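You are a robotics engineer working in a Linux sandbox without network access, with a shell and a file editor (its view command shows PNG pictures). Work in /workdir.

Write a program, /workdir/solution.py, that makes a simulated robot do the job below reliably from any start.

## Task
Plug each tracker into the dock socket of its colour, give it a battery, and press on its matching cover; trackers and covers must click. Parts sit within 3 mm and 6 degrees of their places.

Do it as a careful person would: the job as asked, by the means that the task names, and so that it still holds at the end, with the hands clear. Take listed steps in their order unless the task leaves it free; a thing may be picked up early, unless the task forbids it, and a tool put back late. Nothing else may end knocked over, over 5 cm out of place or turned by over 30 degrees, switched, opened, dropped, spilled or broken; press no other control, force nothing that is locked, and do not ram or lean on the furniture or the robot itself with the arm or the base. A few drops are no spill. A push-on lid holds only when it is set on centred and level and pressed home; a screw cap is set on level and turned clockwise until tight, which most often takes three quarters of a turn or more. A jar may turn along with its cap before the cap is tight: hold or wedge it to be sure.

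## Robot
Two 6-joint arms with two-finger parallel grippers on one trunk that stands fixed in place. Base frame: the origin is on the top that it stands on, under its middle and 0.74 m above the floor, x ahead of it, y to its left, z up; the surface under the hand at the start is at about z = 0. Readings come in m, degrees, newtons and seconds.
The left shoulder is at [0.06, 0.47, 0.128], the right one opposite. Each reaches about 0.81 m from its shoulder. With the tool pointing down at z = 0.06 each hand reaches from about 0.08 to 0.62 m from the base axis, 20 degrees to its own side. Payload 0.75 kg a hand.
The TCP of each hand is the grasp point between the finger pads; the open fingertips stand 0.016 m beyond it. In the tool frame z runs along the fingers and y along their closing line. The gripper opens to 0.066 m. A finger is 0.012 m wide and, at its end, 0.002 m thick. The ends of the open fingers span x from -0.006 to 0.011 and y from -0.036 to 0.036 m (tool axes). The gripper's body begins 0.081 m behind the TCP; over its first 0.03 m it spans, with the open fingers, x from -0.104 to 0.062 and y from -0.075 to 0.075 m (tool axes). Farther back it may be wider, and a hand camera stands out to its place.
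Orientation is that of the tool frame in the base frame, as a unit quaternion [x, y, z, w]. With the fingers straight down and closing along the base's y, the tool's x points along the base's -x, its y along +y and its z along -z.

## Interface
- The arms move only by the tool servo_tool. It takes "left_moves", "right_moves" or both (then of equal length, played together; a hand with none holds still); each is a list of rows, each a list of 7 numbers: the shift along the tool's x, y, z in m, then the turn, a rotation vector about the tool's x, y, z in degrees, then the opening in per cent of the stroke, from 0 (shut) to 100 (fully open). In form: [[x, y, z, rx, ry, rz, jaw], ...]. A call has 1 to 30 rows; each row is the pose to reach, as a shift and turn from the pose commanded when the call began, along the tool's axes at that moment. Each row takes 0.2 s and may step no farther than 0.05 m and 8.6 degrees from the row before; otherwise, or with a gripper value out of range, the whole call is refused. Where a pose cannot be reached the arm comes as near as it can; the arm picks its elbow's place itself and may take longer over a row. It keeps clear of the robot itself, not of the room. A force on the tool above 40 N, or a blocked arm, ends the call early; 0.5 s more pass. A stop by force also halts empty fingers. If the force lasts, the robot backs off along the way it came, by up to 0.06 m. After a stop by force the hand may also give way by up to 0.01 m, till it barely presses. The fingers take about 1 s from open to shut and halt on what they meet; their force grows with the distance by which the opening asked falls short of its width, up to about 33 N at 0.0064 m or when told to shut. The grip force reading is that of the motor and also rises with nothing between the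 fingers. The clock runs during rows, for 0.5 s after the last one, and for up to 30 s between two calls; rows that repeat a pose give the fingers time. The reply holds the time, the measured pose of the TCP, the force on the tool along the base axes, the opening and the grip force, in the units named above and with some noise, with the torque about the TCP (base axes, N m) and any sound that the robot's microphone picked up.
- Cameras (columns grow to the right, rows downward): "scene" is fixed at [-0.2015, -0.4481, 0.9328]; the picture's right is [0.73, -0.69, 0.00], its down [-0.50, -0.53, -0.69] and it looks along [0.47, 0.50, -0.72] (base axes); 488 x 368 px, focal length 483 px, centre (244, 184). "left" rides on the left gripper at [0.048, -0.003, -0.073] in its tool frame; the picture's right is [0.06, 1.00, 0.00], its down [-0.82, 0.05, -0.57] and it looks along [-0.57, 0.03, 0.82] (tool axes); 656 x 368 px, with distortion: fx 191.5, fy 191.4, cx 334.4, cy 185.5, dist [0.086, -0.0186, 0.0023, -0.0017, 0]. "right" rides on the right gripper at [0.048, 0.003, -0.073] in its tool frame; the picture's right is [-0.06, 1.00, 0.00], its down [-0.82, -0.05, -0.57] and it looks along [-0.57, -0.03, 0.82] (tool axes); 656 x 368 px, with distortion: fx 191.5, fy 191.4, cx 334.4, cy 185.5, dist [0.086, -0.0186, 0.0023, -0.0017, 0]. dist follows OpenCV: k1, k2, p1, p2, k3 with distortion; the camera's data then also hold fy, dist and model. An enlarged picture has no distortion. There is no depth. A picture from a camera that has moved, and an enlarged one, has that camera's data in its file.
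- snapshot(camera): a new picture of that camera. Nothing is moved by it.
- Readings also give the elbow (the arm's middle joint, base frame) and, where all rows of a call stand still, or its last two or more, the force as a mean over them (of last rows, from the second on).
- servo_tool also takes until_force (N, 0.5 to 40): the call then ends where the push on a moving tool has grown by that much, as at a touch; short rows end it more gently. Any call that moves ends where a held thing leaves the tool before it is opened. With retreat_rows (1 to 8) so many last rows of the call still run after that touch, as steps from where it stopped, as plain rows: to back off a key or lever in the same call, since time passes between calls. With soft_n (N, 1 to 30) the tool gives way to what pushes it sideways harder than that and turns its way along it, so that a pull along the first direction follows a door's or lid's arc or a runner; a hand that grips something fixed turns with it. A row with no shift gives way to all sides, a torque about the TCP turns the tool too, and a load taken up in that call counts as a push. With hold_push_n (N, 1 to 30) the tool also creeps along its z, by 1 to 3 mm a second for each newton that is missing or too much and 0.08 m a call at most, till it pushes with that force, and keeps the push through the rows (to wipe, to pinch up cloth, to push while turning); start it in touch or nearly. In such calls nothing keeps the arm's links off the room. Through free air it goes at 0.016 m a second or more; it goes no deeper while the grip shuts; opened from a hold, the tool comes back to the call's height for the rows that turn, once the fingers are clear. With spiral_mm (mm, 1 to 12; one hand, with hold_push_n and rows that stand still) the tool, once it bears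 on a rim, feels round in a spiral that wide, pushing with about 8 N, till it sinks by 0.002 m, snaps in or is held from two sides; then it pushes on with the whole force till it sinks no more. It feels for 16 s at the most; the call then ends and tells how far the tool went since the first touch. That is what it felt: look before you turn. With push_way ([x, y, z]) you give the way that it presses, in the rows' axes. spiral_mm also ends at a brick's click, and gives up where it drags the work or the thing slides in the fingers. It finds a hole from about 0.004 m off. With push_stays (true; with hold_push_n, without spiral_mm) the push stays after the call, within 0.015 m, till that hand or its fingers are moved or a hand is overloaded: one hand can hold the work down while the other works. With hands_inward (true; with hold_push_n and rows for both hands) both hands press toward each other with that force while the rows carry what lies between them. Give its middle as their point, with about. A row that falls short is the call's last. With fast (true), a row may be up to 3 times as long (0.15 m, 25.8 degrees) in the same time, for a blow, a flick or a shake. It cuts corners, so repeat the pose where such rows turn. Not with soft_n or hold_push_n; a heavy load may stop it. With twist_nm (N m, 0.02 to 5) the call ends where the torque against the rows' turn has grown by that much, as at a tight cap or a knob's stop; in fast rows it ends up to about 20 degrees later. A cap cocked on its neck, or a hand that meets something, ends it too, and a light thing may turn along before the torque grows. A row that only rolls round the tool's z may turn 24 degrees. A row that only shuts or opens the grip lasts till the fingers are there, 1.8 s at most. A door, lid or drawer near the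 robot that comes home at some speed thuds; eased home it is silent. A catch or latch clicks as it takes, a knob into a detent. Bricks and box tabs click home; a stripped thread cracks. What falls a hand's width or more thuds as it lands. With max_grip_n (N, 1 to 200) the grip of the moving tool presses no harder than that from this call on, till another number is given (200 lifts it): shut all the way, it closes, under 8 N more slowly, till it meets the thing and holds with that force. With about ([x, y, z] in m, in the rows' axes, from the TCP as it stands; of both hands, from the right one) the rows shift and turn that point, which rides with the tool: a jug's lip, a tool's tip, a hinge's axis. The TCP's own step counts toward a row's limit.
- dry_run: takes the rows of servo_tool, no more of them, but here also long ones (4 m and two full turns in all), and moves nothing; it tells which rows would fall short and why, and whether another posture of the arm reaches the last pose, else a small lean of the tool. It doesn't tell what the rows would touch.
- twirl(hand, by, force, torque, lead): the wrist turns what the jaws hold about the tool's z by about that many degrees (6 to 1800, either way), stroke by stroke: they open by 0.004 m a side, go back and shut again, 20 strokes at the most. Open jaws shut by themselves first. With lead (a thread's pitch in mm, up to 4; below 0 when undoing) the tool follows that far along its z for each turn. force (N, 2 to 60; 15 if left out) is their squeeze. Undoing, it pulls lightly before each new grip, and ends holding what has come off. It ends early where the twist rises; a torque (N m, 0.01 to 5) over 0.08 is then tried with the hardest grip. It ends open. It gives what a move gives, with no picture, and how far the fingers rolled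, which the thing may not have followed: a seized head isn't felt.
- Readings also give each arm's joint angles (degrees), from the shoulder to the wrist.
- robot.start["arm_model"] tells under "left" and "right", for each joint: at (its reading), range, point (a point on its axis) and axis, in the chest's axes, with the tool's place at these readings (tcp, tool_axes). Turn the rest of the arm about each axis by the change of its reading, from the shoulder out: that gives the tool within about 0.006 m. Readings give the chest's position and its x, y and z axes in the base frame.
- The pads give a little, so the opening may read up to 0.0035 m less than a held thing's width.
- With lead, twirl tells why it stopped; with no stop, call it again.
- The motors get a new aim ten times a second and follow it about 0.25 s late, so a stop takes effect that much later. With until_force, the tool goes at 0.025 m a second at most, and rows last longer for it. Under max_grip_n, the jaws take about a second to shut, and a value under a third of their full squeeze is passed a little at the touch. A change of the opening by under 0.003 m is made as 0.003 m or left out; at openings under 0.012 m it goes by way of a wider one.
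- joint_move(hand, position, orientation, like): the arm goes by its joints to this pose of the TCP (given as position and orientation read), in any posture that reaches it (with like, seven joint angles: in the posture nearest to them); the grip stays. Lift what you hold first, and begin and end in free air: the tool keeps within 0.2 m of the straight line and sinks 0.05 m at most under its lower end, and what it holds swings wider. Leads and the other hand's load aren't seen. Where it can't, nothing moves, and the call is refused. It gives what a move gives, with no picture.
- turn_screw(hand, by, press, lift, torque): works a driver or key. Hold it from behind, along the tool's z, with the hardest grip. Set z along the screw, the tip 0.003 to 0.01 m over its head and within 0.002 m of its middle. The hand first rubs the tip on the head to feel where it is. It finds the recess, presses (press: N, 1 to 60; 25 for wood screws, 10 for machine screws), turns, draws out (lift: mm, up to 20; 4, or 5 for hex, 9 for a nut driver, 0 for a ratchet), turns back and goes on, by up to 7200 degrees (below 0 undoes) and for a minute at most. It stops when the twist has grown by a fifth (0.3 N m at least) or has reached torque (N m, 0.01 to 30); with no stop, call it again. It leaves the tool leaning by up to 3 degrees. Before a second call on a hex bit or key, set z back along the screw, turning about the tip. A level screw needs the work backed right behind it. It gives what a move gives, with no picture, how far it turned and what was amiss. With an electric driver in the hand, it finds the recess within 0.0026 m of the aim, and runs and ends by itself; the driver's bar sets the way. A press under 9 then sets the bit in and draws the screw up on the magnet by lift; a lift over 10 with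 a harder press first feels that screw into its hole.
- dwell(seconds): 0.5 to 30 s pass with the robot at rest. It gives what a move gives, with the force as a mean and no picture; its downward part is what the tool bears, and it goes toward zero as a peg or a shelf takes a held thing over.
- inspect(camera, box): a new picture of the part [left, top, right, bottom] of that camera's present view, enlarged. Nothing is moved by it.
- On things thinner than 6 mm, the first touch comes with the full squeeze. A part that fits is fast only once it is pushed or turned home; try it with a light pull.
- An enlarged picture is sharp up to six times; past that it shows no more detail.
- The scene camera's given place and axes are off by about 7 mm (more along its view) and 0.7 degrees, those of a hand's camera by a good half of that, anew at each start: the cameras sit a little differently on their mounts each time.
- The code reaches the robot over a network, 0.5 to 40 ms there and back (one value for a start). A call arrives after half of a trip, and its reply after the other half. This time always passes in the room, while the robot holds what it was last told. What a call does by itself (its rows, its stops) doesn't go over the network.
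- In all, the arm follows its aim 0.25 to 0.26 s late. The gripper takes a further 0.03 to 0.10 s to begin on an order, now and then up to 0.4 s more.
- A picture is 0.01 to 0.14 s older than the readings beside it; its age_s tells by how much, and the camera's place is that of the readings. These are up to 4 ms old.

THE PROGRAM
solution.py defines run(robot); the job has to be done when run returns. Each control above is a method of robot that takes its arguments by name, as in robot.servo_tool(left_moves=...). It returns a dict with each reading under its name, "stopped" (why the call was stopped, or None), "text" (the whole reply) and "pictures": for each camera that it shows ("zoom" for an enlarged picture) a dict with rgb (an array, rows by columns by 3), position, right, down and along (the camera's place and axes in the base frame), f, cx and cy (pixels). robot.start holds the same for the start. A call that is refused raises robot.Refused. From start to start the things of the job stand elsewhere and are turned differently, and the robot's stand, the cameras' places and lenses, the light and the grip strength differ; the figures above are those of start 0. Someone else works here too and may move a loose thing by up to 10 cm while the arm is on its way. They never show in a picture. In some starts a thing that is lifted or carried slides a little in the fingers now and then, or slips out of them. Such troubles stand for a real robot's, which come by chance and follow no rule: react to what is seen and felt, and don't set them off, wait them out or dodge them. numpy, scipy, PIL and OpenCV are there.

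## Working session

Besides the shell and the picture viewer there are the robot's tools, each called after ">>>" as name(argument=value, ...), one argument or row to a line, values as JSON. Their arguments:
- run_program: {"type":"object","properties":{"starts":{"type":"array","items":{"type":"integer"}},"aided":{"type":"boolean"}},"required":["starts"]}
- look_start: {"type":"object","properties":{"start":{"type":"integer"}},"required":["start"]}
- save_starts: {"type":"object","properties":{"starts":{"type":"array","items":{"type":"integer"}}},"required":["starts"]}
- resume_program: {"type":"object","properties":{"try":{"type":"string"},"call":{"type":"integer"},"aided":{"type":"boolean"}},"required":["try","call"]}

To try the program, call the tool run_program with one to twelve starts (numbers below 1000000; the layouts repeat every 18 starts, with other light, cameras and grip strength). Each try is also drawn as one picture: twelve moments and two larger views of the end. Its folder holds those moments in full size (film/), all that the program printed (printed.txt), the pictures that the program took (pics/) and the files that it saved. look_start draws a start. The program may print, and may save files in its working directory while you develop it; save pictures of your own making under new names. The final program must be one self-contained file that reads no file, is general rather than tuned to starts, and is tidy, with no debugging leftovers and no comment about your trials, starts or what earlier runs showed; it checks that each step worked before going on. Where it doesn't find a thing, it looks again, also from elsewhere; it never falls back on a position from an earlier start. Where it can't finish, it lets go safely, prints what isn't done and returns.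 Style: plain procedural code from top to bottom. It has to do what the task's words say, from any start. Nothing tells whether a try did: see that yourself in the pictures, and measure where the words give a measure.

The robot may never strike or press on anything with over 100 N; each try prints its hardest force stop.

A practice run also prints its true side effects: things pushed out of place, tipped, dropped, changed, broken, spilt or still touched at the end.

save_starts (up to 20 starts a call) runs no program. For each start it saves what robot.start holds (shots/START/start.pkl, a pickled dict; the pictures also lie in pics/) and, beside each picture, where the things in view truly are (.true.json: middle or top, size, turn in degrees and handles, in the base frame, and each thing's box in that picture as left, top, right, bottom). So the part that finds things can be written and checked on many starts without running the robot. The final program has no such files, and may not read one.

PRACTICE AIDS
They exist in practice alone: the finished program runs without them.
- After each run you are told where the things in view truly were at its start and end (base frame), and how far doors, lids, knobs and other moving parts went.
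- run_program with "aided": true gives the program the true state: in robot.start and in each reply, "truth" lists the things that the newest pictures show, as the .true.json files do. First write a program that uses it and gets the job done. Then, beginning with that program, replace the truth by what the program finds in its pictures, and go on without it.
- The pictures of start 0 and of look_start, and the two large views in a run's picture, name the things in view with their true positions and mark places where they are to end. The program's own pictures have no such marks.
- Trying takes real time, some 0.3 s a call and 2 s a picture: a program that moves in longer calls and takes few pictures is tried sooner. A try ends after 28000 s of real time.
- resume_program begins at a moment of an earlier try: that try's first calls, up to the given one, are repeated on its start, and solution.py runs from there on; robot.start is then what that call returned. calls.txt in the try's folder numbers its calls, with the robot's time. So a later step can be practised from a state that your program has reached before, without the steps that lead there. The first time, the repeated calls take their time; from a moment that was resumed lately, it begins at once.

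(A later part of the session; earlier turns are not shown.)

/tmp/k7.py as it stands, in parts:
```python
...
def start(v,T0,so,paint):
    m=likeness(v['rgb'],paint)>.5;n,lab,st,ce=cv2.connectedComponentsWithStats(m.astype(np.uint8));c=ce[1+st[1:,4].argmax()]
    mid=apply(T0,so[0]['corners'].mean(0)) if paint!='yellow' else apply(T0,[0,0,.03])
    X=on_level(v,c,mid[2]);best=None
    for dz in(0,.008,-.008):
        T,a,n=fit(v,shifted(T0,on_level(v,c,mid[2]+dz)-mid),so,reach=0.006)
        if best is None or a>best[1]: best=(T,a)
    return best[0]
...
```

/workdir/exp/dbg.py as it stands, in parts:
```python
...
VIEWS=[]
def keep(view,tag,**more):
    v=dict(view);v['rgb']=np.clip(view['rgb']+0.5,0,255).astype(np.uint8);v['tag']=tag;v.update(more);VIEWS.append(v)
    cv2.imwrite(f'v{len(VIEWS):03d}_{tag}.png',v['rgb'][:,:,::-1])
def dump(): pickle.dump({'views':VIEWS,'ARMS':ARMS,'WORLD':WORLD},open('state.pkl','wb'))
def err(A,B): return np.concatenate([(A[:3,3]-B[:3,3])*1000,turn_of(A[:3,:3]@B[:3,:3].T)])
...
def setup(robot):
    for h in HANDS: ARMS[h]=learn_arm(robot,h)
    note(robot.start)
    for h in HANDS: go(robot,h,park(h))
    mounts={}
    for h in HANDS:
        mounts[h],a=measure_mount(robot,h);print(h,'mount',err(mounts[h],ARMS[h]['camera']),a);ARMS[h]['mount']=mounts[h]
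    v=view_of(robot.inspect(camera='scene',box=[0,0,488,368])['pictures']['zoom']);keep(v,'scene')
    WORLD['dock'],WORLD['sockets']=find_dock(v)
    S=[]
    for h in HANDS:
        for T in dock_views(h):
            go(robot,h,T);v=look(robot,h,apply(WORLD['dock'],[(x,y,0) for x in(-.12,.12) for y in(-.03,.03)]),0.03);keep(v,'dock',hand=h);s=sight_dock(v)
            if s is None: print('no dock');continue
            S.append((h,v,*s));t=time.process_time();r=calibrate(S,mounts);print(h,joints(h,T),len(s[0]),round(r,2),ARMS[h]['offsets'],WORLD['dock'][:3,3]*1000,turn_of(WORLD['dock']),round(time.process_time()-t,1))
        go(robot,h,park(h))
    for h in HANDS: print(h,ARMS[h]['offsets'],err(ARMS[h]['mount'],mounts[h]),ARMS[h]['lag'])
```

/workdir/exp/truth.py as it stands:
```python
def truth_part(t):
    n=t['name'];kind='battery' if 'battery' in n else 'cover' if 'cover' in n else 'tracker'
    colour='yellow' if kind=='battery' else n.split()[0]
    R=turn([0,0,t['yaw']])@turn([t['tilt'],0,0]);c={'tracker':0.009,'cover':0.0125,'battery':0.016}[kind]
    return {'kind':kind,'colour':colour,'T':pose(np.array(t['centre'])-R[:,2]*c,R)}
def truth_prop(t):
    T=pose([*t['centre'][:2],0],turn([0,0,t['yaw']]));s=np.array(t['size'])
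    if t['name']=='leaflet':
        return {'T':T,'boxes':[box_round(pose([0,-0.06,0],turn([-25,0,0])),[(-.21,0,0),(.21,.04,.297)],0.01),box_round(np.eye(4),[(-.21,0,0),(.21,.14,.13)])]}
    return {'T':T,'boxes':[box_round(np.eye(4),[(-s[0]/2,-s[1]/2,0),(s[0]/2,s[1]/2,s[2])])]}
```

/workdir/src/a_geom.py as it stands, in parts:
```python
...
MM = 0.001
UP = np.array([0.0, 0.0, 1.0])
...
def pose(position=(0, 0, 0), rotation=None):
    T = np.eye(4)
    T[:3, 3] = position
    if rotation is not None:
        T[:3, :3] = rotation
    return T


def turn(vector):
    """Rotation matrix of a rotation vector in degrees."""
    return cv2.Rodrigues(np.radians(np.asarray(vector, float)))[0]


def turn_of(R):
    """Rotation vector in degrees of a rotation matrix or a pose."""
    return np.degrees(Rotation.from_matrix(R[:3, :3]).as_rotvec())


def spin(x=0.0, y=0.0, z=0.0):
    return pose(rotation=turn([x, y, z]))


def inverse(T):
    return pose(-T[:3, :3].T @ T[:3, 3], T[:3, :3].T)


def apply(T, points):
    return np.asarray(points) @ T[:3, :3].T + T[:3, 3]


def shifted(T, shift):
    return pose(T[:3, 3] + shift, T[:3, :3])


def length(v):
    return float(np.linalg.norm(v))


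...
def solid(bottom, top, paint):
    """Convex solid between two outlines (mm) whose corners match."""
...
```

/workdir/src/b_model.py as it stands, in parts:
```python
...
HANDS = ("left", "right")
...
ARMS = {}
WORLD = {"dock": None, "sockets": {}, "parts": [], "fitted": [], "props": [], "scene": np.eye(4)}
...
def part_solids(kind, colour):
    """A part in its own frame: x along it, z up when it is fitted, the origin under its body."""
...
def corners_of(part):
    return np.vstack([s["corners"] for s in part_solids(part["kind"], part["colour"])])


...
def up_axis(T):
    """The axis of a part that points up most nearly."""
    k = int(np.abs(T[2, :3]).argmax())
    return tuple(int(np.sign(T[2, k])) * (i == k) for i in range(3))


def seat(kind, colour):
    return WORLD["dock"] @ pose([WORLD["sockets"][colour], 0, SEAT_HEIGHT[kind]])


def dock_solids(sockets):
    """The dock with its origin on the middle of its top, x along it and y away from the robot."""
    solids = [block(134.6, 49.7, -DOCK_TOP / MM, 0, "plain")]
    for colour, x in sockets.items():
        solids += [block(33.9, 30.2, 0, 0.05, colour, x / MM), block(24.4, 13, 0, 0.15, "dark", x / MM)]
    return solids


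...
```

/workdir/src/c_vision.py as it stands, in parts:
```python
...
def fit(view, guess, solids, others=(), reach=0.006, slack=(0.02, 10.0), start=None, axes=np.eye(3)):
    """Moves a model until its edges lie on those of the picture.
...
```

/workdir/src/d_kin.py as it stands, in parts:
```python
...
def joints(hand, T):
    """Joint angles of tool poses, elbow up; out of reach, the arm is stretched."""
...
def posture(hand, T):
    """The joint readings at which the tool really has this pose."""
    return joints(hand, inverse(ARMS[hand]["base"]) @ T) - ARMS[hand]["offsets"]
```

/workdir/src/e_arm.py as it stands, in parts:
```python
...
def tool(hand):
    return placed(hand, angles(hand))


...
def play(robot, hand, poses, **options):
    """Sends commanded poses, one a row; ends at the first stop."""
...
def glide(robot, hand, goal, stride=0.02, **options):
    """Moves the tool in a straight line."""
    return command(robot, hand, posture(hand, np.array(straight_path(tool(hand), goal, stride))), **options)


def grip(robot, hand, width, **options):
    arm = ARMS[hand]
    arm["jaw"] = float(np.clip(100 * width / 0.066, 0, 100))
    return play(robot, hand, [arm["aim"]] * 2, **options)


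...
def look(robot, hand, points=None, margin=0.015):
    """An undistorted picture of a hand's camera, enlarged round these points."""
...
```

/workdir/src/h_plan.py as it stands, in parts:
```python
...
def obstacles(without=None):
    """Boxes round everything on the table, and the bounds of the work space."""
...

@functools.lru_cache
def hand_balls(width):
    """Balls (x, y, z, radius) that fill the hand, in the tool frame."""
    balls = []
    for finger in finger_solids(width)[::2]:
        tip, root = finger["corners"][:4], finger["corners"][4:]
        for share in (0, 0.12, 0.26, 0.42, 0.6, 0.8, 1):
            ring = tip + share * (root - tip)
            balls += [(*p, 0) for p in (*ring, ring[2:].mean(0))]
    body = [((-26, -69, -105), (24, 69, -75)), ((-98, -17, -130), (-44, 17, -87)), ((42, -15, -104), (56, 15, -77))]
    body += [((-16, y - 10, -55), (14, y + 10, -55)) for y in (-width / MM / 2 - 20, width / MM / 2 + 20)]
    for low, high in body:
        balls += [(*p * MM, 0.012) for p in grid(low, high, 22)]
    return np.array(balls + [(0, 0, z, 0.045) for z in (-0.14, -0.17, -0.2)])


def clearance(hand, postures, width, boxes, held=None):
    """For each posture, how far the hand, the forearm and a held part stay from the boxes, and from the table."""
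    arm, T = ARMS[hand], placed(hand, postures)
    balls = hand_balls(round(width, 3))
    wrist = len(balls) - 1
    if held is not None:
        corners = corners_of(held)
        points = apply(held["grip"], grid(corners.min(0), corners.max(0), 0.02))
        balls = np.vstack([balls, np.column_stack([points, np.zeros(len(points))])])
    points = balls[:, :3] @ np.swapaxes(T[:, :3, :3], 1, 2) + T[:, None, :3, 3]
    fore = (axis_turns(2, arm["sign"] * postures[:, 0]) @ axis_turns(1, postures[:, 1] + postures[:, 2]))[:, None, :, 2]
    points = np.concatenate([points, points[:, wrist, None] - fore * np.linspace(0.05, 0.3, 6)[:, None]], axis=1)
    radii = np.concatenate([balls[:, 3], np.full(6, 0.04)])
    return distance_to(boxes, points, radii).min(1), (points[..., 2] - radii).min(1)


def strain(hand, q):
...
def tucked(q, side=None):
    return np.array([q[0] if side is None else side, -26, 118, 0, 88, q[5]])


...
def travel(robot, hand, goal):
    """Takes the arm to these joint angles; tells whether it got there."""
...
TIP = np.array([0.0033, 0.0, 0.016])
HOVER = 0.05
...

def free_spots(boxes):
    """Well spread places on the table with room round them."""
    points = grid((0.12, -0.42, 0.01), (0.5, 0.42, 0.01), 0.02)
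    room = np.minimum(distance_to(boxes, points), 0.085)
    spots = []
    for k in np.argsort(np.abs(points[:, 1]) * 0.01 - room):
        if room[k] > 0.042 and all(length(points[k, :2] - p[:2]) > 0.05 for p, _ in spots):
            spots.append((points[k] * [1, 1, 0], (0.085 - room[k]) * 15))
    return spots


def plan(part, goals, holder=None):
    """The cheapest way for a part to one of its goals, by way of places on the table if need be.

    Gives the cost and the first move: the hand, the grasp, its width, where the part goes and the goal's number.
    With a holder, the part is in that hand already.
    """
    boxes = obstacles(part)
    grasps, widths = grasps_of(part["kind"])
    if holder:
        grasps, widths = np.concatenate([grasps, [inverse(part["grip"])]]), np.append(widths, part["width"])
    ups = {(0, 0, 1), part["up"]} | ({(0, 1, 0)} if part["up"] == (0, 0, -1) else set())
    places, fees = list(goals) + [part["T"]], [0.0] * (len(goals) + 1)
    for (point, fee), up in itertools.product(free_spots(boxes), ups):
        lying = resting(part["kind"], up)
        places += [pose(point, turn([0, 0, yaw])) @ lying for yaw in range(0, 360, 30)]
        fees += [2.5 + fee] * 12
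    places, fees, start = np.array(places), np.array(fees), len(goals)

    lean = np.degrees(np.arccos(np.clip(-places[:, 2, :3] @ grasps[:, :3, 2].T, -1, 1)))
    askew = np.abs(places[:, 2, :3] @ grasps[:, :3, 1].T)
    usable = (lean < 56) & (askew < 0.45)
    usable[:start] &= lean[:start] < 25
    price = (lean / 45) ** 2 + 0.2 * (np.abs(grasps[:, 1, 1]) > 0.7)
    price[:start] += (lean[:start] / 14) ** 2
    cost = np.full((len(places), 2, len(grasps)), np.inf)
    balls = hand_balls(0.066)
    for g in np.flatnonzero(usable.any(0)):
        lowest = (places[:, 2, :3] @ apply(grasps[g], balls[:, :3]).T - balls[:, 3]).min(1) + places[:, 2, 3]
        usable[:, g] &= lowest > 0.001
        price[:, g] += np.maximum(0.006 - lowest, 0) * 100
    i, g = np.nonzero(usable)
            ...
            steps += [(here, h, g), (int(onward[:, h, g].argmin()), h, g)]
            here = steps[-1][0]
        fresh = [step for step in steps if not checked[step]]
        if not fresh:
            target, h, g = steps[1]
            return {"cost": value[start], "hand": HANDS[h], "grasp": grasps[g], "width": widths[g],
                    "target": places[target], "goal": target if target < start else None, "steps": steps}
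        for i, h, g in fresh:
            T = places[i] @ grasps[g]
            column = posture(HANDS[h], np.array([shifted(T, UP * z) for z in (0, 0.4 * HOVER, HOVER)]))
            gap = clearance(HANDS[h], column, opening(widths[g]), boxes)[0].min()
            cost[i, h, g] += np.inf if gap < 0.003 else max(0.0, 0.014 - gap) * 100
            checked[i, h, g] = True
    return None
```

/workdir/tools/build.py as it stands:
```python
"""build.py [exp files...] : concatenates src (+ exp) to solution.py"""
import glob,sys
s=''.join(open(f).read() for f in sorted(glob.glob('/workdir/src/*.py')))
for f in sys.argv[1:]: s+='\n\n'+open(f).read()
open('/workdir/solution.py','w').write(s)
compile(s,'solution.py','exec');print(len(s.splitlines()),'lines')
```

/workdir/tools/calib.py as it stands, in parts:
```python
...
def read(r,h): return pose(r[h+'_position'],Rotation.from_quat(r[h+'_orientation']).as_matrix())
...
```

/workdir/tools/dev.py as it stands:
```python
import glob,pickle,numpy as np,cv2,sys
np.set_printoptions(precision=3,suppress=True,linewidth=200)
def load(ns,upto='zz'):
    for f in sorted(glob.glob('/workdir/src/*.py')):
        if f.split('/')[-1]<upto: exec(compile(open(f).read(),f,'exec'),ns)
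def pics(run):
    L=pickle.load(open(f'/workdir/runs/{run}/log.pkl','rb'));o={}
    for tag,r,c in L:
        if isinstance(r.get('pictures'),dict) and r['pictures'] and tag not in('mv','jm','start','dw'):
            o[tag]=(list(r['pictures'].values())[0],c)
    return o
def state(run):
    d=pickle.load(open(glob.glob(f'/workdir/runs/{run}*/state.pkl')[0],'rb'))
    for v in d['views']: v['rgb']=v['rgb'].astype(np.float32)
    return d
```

View /workdir/view/a.png

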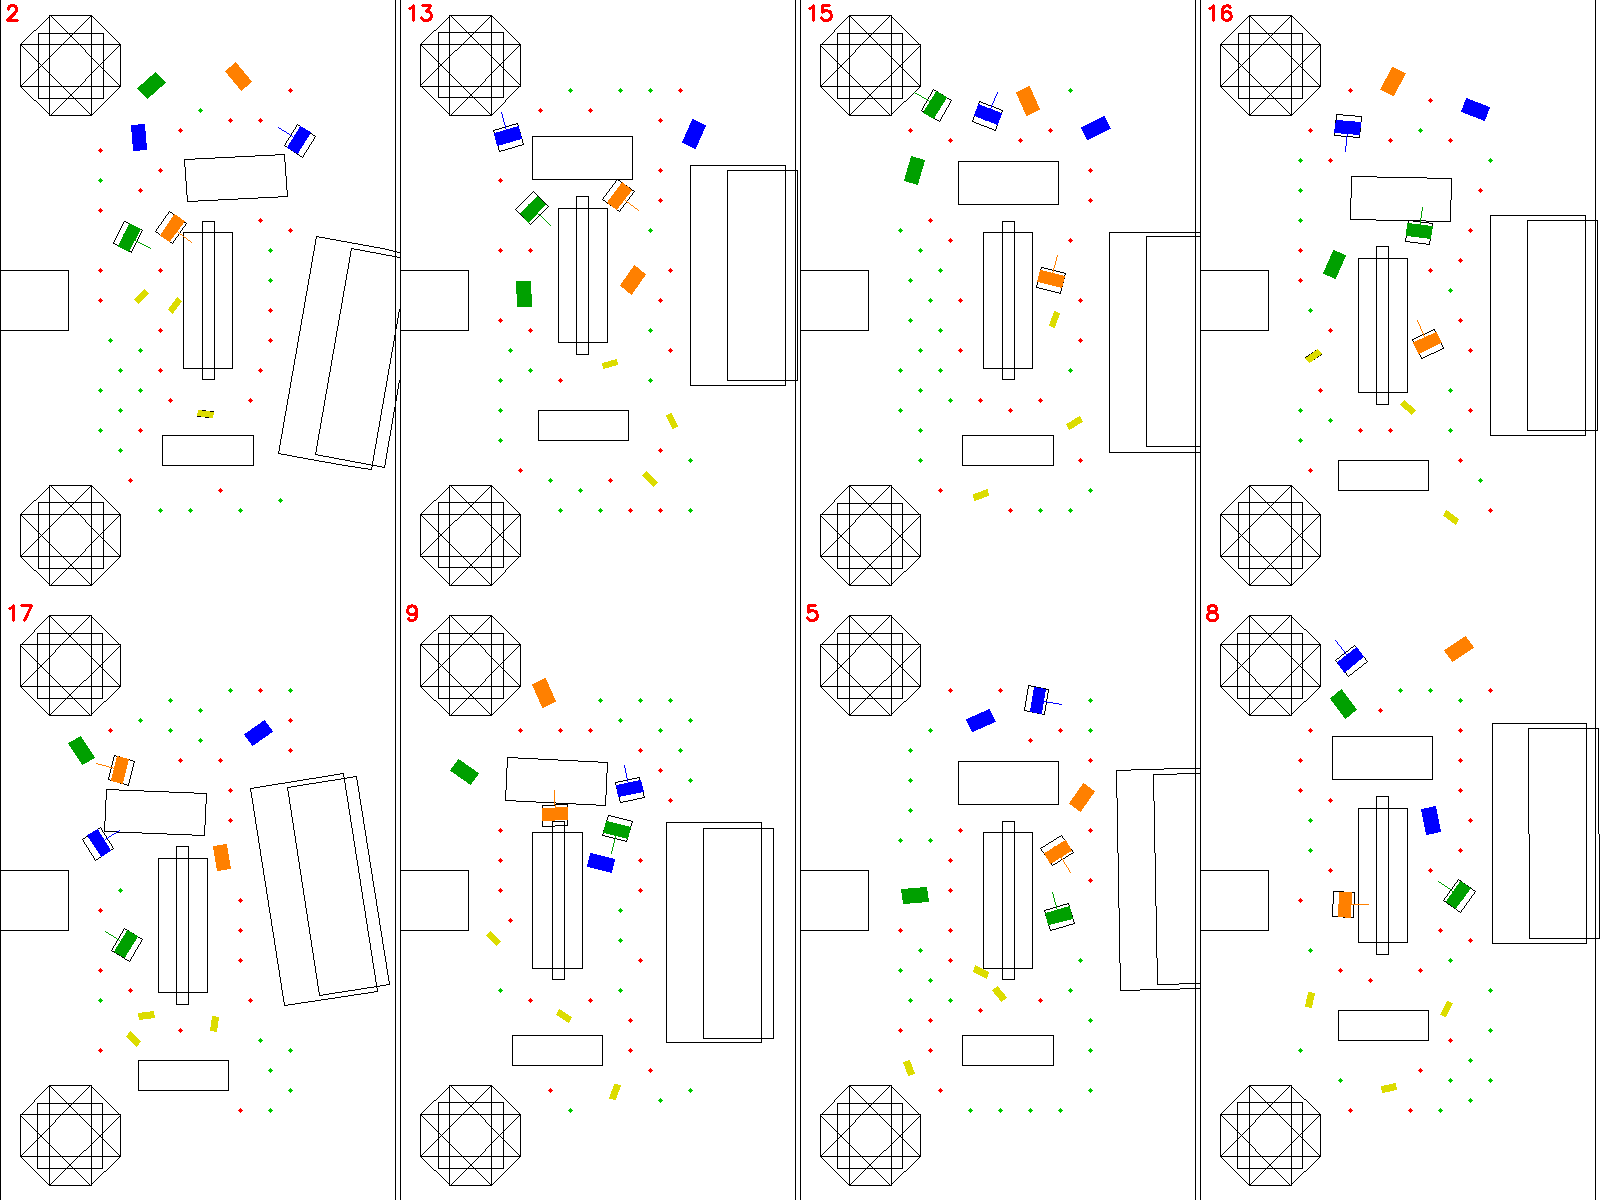

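```bash
cd /workdir; python3 - <<'E'
p='/workdir/src/h_plan.py';s=open(p).read()
i=s.index("@functools.lru_cache\ndef grasps_of");j=s.index("def free_spots")
s=s[:i]+'''@functools.lru_cache
def grasps_of(kind):
    """Tool poses in a part's frame, each with the part's width between the fingers and a fee for a poor hold."""
    corners, body = corners_of({"kind": kind, "colour": None}), part_solids(kind, None)[0]["corners"]
    found = []
    for closing, side, quarter, angle in itertools.product(range(3), (1, -1), range(4), (-40, -30, -20, -10, 0, 10, 20, 30, 40, 45)):
        y = side * np.eye(3)[closing]
        z = turn(y * (90 * quarter + angle)) @ np.eye(3)[closing - 1]
        R = np.column_stack([np.cross(y, z), y, z])
        middle = body.mean(0)
        middle[closing] = (corners[:, closing].min() + corners[:, closing].max()) / 2
        skin = (np.ptp(body, axis=0) / 2 / np.maximum(np.abs(z), 1e-6)).min()
        depth = min(skin + 0.004, 0.018)
        if kind == "battery":
            depth = 0.011 if z[2] < -0.85 else min(skin + 0.0025 * np.cos(np.radians(2 * angle)), 0.018)
        for deep, fee in [(depth, 0.0)] + [(0.008, 1.0)] * bool(abs(angle) <= 20 and depth > 0.01):
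            tip = middle + z * (deep - skin)
            found.append((pose(tip - R @ TIP, R), np.ptp(corners[:, closing]), fee + (0.0, 0.2, 0.8)[closing]))
    return [np.array(column) for column in zip(*found)]


def best_opening(hand, T, width, boxes):
    """The opening with which the fingers go down to this pose best, and their clearance."""
    column = posture(hand, np.array([shifted(T, UP * z) for z in (0, 0.4 * HOVER, HOVER)]))
    for spare in (0.016, 0.011, 0.007):
        gap = clearance(hand, column, min(width + spare, 0.066), boxes)[0].min()
        if gap > 0.003:
            break
    return min(width + spare, 0.066), gap - (0.016 - spare) / 4


'''+s[j:]
s=s.replace('grasps, widths = grasps_of(part["kind"])','grasps, widths, holds = grasps_of(part["kind"])')
s=s.replace('''        grasps, widths = np.concatenate([grasps, [inverse(part["grip"])]]), np.append(widths, part["width"])''','''        grasps = np.concatenate([grasps, [inverse(part["grip"])]])
        widths, holds = np.append(widths, part["width"]), np.append(holds, 0)''')
s=s.replace("0.2 * (np.abs(grasps[:, 1, 1]) > 0.7)","holds")
i=s.index("            T = places[i] @ grasps[g]\n");j=s.index("            checked[i, h, g] = True")
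s=s[:i]+'''            gap = best_opening(HANDS[h], places[i] @ grasps[g], widths[g], boxes)[1]
            cost[i, h, g] += np.inf if gap < (-0.005 if i == start else 0.002) else (max(0.0, 0.014 - gap) / 0.008) ** 2
'''+s[j:]
open(p,'w').write(s)
E
python3 /tmp/g.py
```

```text
0 [0.335 0.05 ] tb:2/5.1 to:2/5.9 tg:3/7.8 by:1/1.1 by:1/0.1 by:1/0.0 cb:1/0.0 co:1/0.0 cg:1/0.7 2.9
1 [ 0.335 -0.05 ] tb:2/5.7 to:2/5.1 tg:3/7.6 by:1/0.0 by:1/1.0 by:1/0.1 cb:1/0.0 co:1/1.0 cg:2/2.6 2.5
2 [0.335 0.   ] tb:3/9.2 to:3/7.6 tg:3/7.6 by:1/0.0 by:1/0.0 by:1/4.5 cb:1/0.1 co:1/0.0 cg:2/2.7 3.1
3 [0.285 0.   ] tb:3/8.3 to:3/7.6 tg:3/7.6 by:1/0.0 by:1/0.3 by:1/0.0 cb:1/0.0 co:1/0.0 cg:1/1.5 3.2
4 [0.335 0.05 ] tb:3/7.6 to:3/7.6 tg:2/5.2 by:1/0.0 by:1/0.4 by:1/0.1 cb:1/0.4 co:1/0.0 cg:1/0.7 2.4
5 [0.335 0.   ] tb:2/5.1 to:3/8.1 tg:3/8.2 by:1/0.7 by:1/0.1 by:1/0.2 cb:1/0.0 co:1/0.0 cg:1/0.2 2.2
6 [0.285 0.   ] tb:3/8.0 to:2/6.3 tg:3/7.6 by:1/0.0 by:1/0.0 by:1/0.0 cb:1/0.1 co:1/0.0 cg:1/0.6 3.7
7 [ 0.285 -0.05 ] tb:2/5.1 to:3/7.7 tg:3/7.7 by:1/0.0 by:1/0.0 by:1/0.4 cb:1/0.0 co:1/0.6 cg:2/2.6 7.9
8 [0.285 0.05 ] tb:3/7.9 to:3/7.6 tg:3/7.7 by:1/0.0 by:1/0.0 by:1/0.0 cb:1/0.0 co:1/0.0 cg:1/0.6 4.6
9 [0.235 0.   ] tb:2/7.7 to:3/7.7 tg:2/6.7 by:1/2.5 by:1/0.0 by:1/0.0 cb:1/0.4 co:1/0.8 cg:1/1.0 3.6
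10 [0.335 0.   ] tb:2/5.7 to:3/7.6 tg:2/6.5 by:1/0.0 by:1/0.0 by:1/0.0 cb:1/0.0 co:1/0.4 cg:1/2.3 3.8
11 [ 0.285 -0.05 ] tb:2/5.1 to:2/5.2 tg:3/7.6 by:1/0.0 by:1/1.5 by:1/0.0 cb:1/0.0 co:1/0.6 cg:1/0.4 3.1
12 [0.335 0.   ] tb:2/5.1 to:3/7.6 tg:3/7.6 by:1/0.0 by:1/0.0 by:1/0.0 cb:1/0.0 co:1/0.0 cg:2/2.6 3.3
13 [0.285 0.05 ] tb:3/8.3 to:2/8.0 tg:3/7.6 by:1/0.0 by:1/0.0 by:1/0.4 cb:1/1.0 co:1/0.0 cg:1/0.0 2.4
14 [ 0.285 -0.05 ] tb:3/7.6 to:2/5.1 tg:3/8.8 by:1/0.0 by:1/0.0 by:1/0.0 cb:1/0.4 co:1/0.6 cg:2/3.0 4.8
15 [0.335 0.   ] tb:2/5.3 to:3/9.2 tg:3/7.8 by:1/0.0 by:1/0.0 by:1/0.0 cb:1/0.0 co:1/0.0 cg:2/2.5 3.3
16 [ 0.285 -0.05 ] tb:2/5.7 to:3/9.2 tg:3/7.9 by:1/0.0 by:1/0.5 by:1/0.0 cb:1/0.0 co:1/0.6 cg:1/0.0 2.9
17 [ 0.285 -0.05 ] tb:2/5.7 to:2/7.6 tg:3/7.6 by:1/0.0 by:1/0.0 by:1/0.0 cb:1/0.0 co:1/0.6 cg:2/2.9 3.4
```

```bash
cd /workdir; cat > exp/e2.py <<'E'
def settle(robot,hand,goal,within=0.0007,tries=4):
    o=[]
    for _ in range(tries):
        e=err(tool(hand),goal);o.append(e[:3].round(1))
        if length(e[:2])<within*1000 and abs(e[2])<1.5 and length(e[3:])<1: break
        glide(robot,hand,goal)
    print('  settle',*o,err(tool(hand),goal).round(1))
def bodies(without=None):
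    return [(WORLD['dock'],dock_solids(WORLD['sockets']))]+[(p['T'],part_solids(p['kind'],p['colour'])) for p in WORLD['parts']+WORLD['fitted'] if p is not without and p['T'] is not None]
def refit(robot,hand,part,multi=False):
    v=look(robot,hand,apply(part['T'],corners_of(part)),0.02);so=part_solids(part['kind'],part['colour'])
    st=[shifted(part['T'],[x,y,0]) for x in (-.007,0,.007) for y in (-.007,0,.007)] if multi else [None]
    T,a,n=max([fit(v,part['T'],so,bodies(part),reach=0.006 if multi else 0.004,slack=((0.02,0.02,0.002),(0.5,0.5,10)),start=s) for s in st],key=lambda t:t[1]*t[2])
    print('  refit',err(T,part['T']).round(1),round(a,2),n);keep(v,'refit',hand=hand,fits=[(T,so,bodies(part))]);part['T']=T
def in_hand(robot,hand,part,more=()):
    G=tool(hand)@part['grip'];v=look(robot,hand,np.vstack([apply(G,corners_of(part)),*more]),0.012);so=part_solids(part['kind'],part['colour']);G=v['tool']@part['grip']
    T,a,n=fit(v,G,so,bodies(part),reach=0.004,slack=((0.005,0.002,0.005),(3,8,3)),axes=v['tool'][:3,:3])
    g=inverse(v['tool'])@T;print('  in hand',err(g,part['grip']).round(1),round(a,2),n,'w',ARMS[hand]['width']);part['grip']=g;v['fits']=[(T,so,bodies(part))];v['held']=(T,so);keep(v,'held',hand=hand)
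    return v
def pick(robot,part,m):
    hand=m['hand'];arm=ARMS[hand];other=HANDS[hand=='left']
    travel(robot,other,tucked(np.zeros(6)))
    T=part['T']@m['grasp'];w=best_opening(hand,T,m['width'],obstacles(part))[0];arm['jaw']=w/0.00066
    print('pick',part['kind'],part['colour'],hand,'lean',np.degrees(np.arccos(-T[2,2])).round(),m['width'],posture(hand,T).round(),travel(robot,hand,posture(hand,shifted(T,UP*HOVER))))
    refit(robot,hand,part,True)
    glide(robot,hand,shifted(part['T']@m['grasp'],UP*0.025));settle(robot,hand,shifted(part['T']@m['grasp'],UP*0.02),0.0015);refit(robot,hand,part)
    glide(robot,hand,part['T']@m['grasp'],0.008);settle(robot,hand,part['T']@m['grasp'],0.0012);refit(robot,hand,part)
    r=grip(robot,hand,0);print('  grip',arm['width'],r[hand+'_finger_force'],r['stopped'])
    part['grip']=inverse(tool(hand))@part['T'];part['width']=m['width'];arm['held']=part;in_hand(robot,hand,part)
    glide(robot,hand,shifted(tool(hand),UP*HOVER));in_hand(robot,hand,part)
def put(robot,hand,part,target):
    arm=ARMS[hand];goal=lambda z:shifted(target,UP*z)@inverse(part['grip'])
    print('put',target[:3,3],posture(hand,goal(0)).round(),travel(robot,hand,posture(hand,goal(HOVER))));in_hand(robot,hand,part)
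    glide(robot,hand,goal(0.01));settle(robot,hand,goal(0.006),0.002)
    for z in (0.002,-0.001,-0.004):
        glide(robot,hand,goal(z),0.003);print('  down',z,err(tool(hand),goal(0)).round(1),arm['force'])
    in_hand(robot,hand,part);part['T']=tool(hand)@part['grip'];part['up']=up_axis(part['T'])
    grip(robot,hand,part['width']+0.016);arm['held']=None;refit(robot,hand,part)
    glide(robot,hand,shifted(tool(hand),UP*HOVER),0.01);refit(robot,hand,part)
def heard(r): return [l for l in r['text'].split('\n') if not l.startswith(('left_','right_','chest','t:','left joints','right joints'))]
def line_up(robot,hand,part,target,z,tries=4):
    for k in range(tries):
        v=in_hand(robot,hand,part,[apply(target,[(x,y,0) for x in(-.04,.04) for y in(-.035,.035)])])
        so=dock_solids(WORLD['sockets'])
        for p in WORLD['fitted']:
            D=inverse(WORLD['dock'])@p['T'];so=so+[solid(*np.split(apply(D,s['corners'])/MM,2),s['paint']) for s in part_solids(p['kind'],p['colour'])]
        D,a,n=fit(v,WORLD['dock'],so,[v['held']],reach=0.003,slack=(0.003,0.4));VIEWS[-1]['fits']=v['fits']+[(D,so,[v['held']])]
        seen=D@inverse(WORLD['dock'])@target;e=err(v['held'][0],shifted(seen,UP*z))
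        print('  dock',err(seen,target).round(1),round(a,2),n,'miss',e.round(1))
        goal=shifted(seen,UP*z)@inverse(part['grip'])
        if length(e[:2])<0.6 and abs(e[2])<2 and length(e[3:])<1.2: break
        glide(robot,hand,goal,0.01);settle(robot,hand,goal,0.0005)
    return seen
def fetch(robot,part,goals):
    while True:
        m=plan(part,goals);pick(robot,part,m);hand=m['hand']
        m=plan(part,goals,hand)
        if m['goal'] is not None: return hand,m['target']
        put(robot,hand,part,m['target'])
def begin(robot):
    setup(robot);th={}
    for t in robot.snapshot(camera='scene')['truth']+robot.start['truth']: th[t['name']+str(t['centre'])]=t
    th=list(th.values())
    WORLD['parts']=[truth_part(t) for t in th if 'holder' not in t['name'] and ('tracker' in t['name'] or 'battery' in t['name'])]
    for p in WORLD['parts']: p['up']=up_axis(p['T'])
    if not any(t['name']=='leaflet' for t in th): th.append({'name':'leaflet','centre':[0.599,0.029,.133],'yaw':-86,'size':[0,0,0]})
    WORLD['props']=[truth_prop(t) for t in th if 'holder' in t['name'] or 'leaflet' in t['name']]
def the(kind,colour): return [p for p in WORLD['parts'] if p['kind']==kind and p['colour']==colour][0]
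def body(robot):
    begin(robot)
    for kind,colour,top in (('tracker','blue',0.012),('battery','yellow',0.016),('cover','blue',0.022)):
        part=the(kind,colour)
        hand,target=fetch(robot,part,[seat(kind,'blue')@spin(z=a) for a in ((0,) if kind=='tracker' else (0,180))]);arm=ARMS[hand]
        print('insert',hand,travel(robot,hand,posture(hand,shifted(target,UP*HOVER)@inverse(part['grip']))))
        glide(robot,hand,shifted(target,UP*(top+0.012))@inverse(part['grip']))
        seen=line_up(robot,hand,part,target,top+0.004)
        goal=lambda z:shifted(seen,UP*z)@inverse(part['grip'])
        for z in np.arange(top,-0.001,-0.004):
            r=glide(robot,hand,goal(z),0.002);print('  in',round(z,3),err(tool(hand),goal(0)).round(1),arm['force'],r[hand+'_moment'],heard(r))
        in_hand(robot,hand,part)
        for k in range(8):
            r=play(robot,hand,[shifted(arm['aim'],-UP*0.002*j) for j in (1,2,3,3)]);print('  push',k,err(tool(hand),goal(0)).round(1),err(arm['aim'],arm['read'])[:3].round(1),arm['force'],r[hand+'_moment'],heard(r))
            if 'click' in r['text'] or r['stopped'] or kind=='battery' and k==1: break
        in_hand(robot,hand,part)
        r=glide(robot,hand,tool(hand));print(heard(r),err(tool(hand),goal(0)).round(1))
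        grip(robot,hand,part['width']+0.012);arm['held']=None;part['T']=seen;refit(robot,hand,part)
        glide(robot,hand,shifted(tool(hand),UP*HOVER),0.01);refit(robot,hand,part)
        WORLD['parts']=[p for p in WORLD['parts'] if p is not part];WORLD['fitted'].append(part);part['T']=target
def run(robot):
    try: body(robot)
    finally: dump()
E
python3 - <<'E'
p='/workdir/exp/dbg.py';s=open(p).read()
s=s.replace("print(h,joints(h,T),len(s[0]),round(r,2),ARMS[h]['offsets'],WORLD['dock'][:3,3]*1000,turn_of(WORLD['dock']),round(time.process_time()-t,1))","print(h,len(s[0]),round(r,2),end='; ')")
open(p,'w').write(s)
E
python3 tools/build.py exp/dbg.py exp/truth.py exp/e2.py
```

```text
1013 lines
```

>>> run_program(
  starts=[0],
  aided=true,
)

```text
start 0: the program ran to its end; ended at 378 s after 296 calls; force stops 3, the hardest at 44 N; side effects: none; picture: runs/012_start0/film.png
truly, at the start (base frame, m): backup battery middle [0.123, -0.024, 0.016], turned 138.0 degrees; backup battery middle [0.249, 0.08, 0.016], turned -56.0 degrees; backup battery middle [0.483, -0.245, 0.016], turned -105.0 degrees; blue tracker middle [0.205, 0.171, 0.014], turned -24.0 degrees; blue tracker cover middle [0.332, 0.531, 0.013], turned 31.0 degrees; orange tracker middle [0.425, 0.485, 0.014], turned 156.0 degrees; orange tracker cover middle [0.556, 0.308, 0.013], turned 81.0 degrees; green tracker middle [0.186, 0.358, 0.014], turned -170.0 degrees; green tracker cover middle [0.283, 0.465, 0.013], turned 12.0 degrees; battery holder middle [0.335, -0.25, 0.01], turned -90.0 degrees; tracker holder middle [0.335, 0.285, 0.011], turned -90.0 degrees
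truly, at the end (base frame, m): backup battery middle [0.36, 0.165, 0.049], turned 96.0 degrees; backup battery middle [0.249, 0.08, 0.016], turned -56.0 degrees; backup battery middle [0.483, -0.245, 0.016], turned -105.0 degrees; blue tracker middle [0.335, 0.135, 0.043], turned -90.0 degrees; blue tracker cover middle [0.335, 0.135, 0.071], turned -90.0 degrees; orange tracker middle [0.425, 0.485, 0.014], turned 156.0 degrees; orange tracker cover middle [0.556, 0.308, 0.013], turned 81.0 degrees; green tracker middle [0.186, 0.358, 0.014], turned -170.0 degrees; green tracker cover middle [0.283, 0.465, 0.013], turned 12.0 degrees; tracker holder middle [0.335, 0.285, 0.011], turned -90.0 degrees; leaflet middle [0.599, 0.029, 0.133], turned -86.0 degrees; battery holder middle [0.335, -0.25, 0.01], turned -90.0 degrees
.1  0.5] [ 0.2 -0.1  0.5 -0.3 -0.1  0.1]
  in hand [-0.  -0.   0.   0.1 -0.1  0. ] 0.98 380 w 0.0489
  dock [-0.   0.1 -0.5 -0.2 -0.   0. ] 0.91 202 miss [-0.7  0.6  0.1 -0.3 -0.1  0.2]
  settle [-0.1  0.1 -1.1] [-0.1  0.1 -1.1  0.2 -0.1  0.1]
  in hand [ 0.   0.   0.  -0.1  0.  -0. ] 0.98 381 w 0.0489
  dock [ 0.2 -0.  -0.1 -0.2 -0.1  0. ] 0.9 199 miss [-1.2  0.7 -1.8  0.  -0.2 -0. ]
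  settle [ 0.4 -1.   1.3] [-0.1  0.3 -1.9] [0.7 0.2 0.6] [0.2 0.8 1. ] [-0.8 -0.5  0.2 -0.2  0.  -0.1]
  in 0.022 [-0.   0.1 22.3  0.   0.3 -0.1] [ 0.3 -1.4  5.1] [0.27, 0.27, 0.03] ['stops so far: 2, the hardest at 44 N']
  in 0.018 [-0.6  0.5 18.5 -0.   0.2 -0. ] [ 3.1 -1.9  5.9] [0.32, 0.24, -0.06] ['stops so far: 2, the hardest at 44 N']
  in 0.014 [-0.8  0.2 14.6 -0.   0.2 -0.1] [ 1.5 -1.9  6.9] [0.34, 0.27, 0.01] ['stops so far: 2, the hardest at 44 N']
  in 0.01 [-0.1 -0.8 10.3 -0.3  0.1 -0.1] [ 2.4 -2.1  5.9] [0.23, 0.32, 0.0] ['stops so far: 2, the hardest at 44 N']
  in 0.006 [-0.2 -0.7  6.4 -0.1  0.1 -0.2] [ 2.7 -2.7  5.6] [0.29, 0.31, -0.04] ['stops so far: 2, the hardest at 44 N']
  in 0.002 [-0.4 -0.4  5.1 -0.2 -0.   0.1] [-1.9  3.1 11.8] [0.46, 0.06, 0.0] ['stops so far: 2, the hardest at 44 N']
  in hand [ 0.9 -0.2  0.   0.9  3.3  0.7] 0.88 393 w 0.0489
  push 0 [-0.8 -0.7  4.3  0.5 -3.6 -0.4] [ -3.2   0.5 -15.9] [ 1.9 -4.1 22.9] [0.78, 0.11, 0.09] ['stops so far: 2, the hardest at 44 N']
  push 1 [-0.9 -0.7  4.   0.3 -3.8 -0.6] [ -3.2   0.5 -21.6] [ 1.5 -1.  28.7] [0.81, 0.15, 0.09] ['stops so far: 2, the hardest at 44 N']
  push 2 [-1.2 -0.7  2.4  0.  -4.  -0.9] [ -2.9   0.5 -25.9] [-2.6  1.3 33.1] [0.84, 0.08, 0.02] ['stops so far: 2, the hardest at 44 N']
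  push 3 [ 0.6 -0.5 -4.7 -0.1 -4.2 -0.8] [ -4.8   0.2 -24.7] [-2.   3.9 29. ] [0.51, 0.33, 0.02] ['heard: snap', 'stops so far: 2, the hardest at 44 N']
  push 4 [ 0.8 -0.2 -5.8 -0.1 -4.3 -0.8] [ -5.   -0.1 -29.6] [-0.6  4.  39.2] [0.76, 0.23, 0.01] ['stops so far: 2, the hardest at 44 N']
  push 5 [ 1.  -0.4 -6.9 -0.2 -4.4 -0.8] [0. 0. 0.] [-6.1  6.7 -6.2] [-0.27, -0.38, 0.03] ['stops so far: 3, the hardest at 44 N', 'stopped in row 3 (left hand): the force on the tool passed its limit at 41 N (the readings are from after the stop); the commanded pose is now the measured one']
  in hand [-0.9 -0.6 -6.3  2.4 -1.   0.4] 0.92 319 w 0.0489
['stops so far: 3, the hardest at 44 N'] [ 0.7 -0.5 -0.6  2.1 -3.4 -1.3]
  refit [-0.1  0.2 -0.3 -0.1  0.1 -0. ] 0.55 336
  refit [ 0.1 -0.1 -0.4  0.1  0.1  0. ] 0.79 316
```

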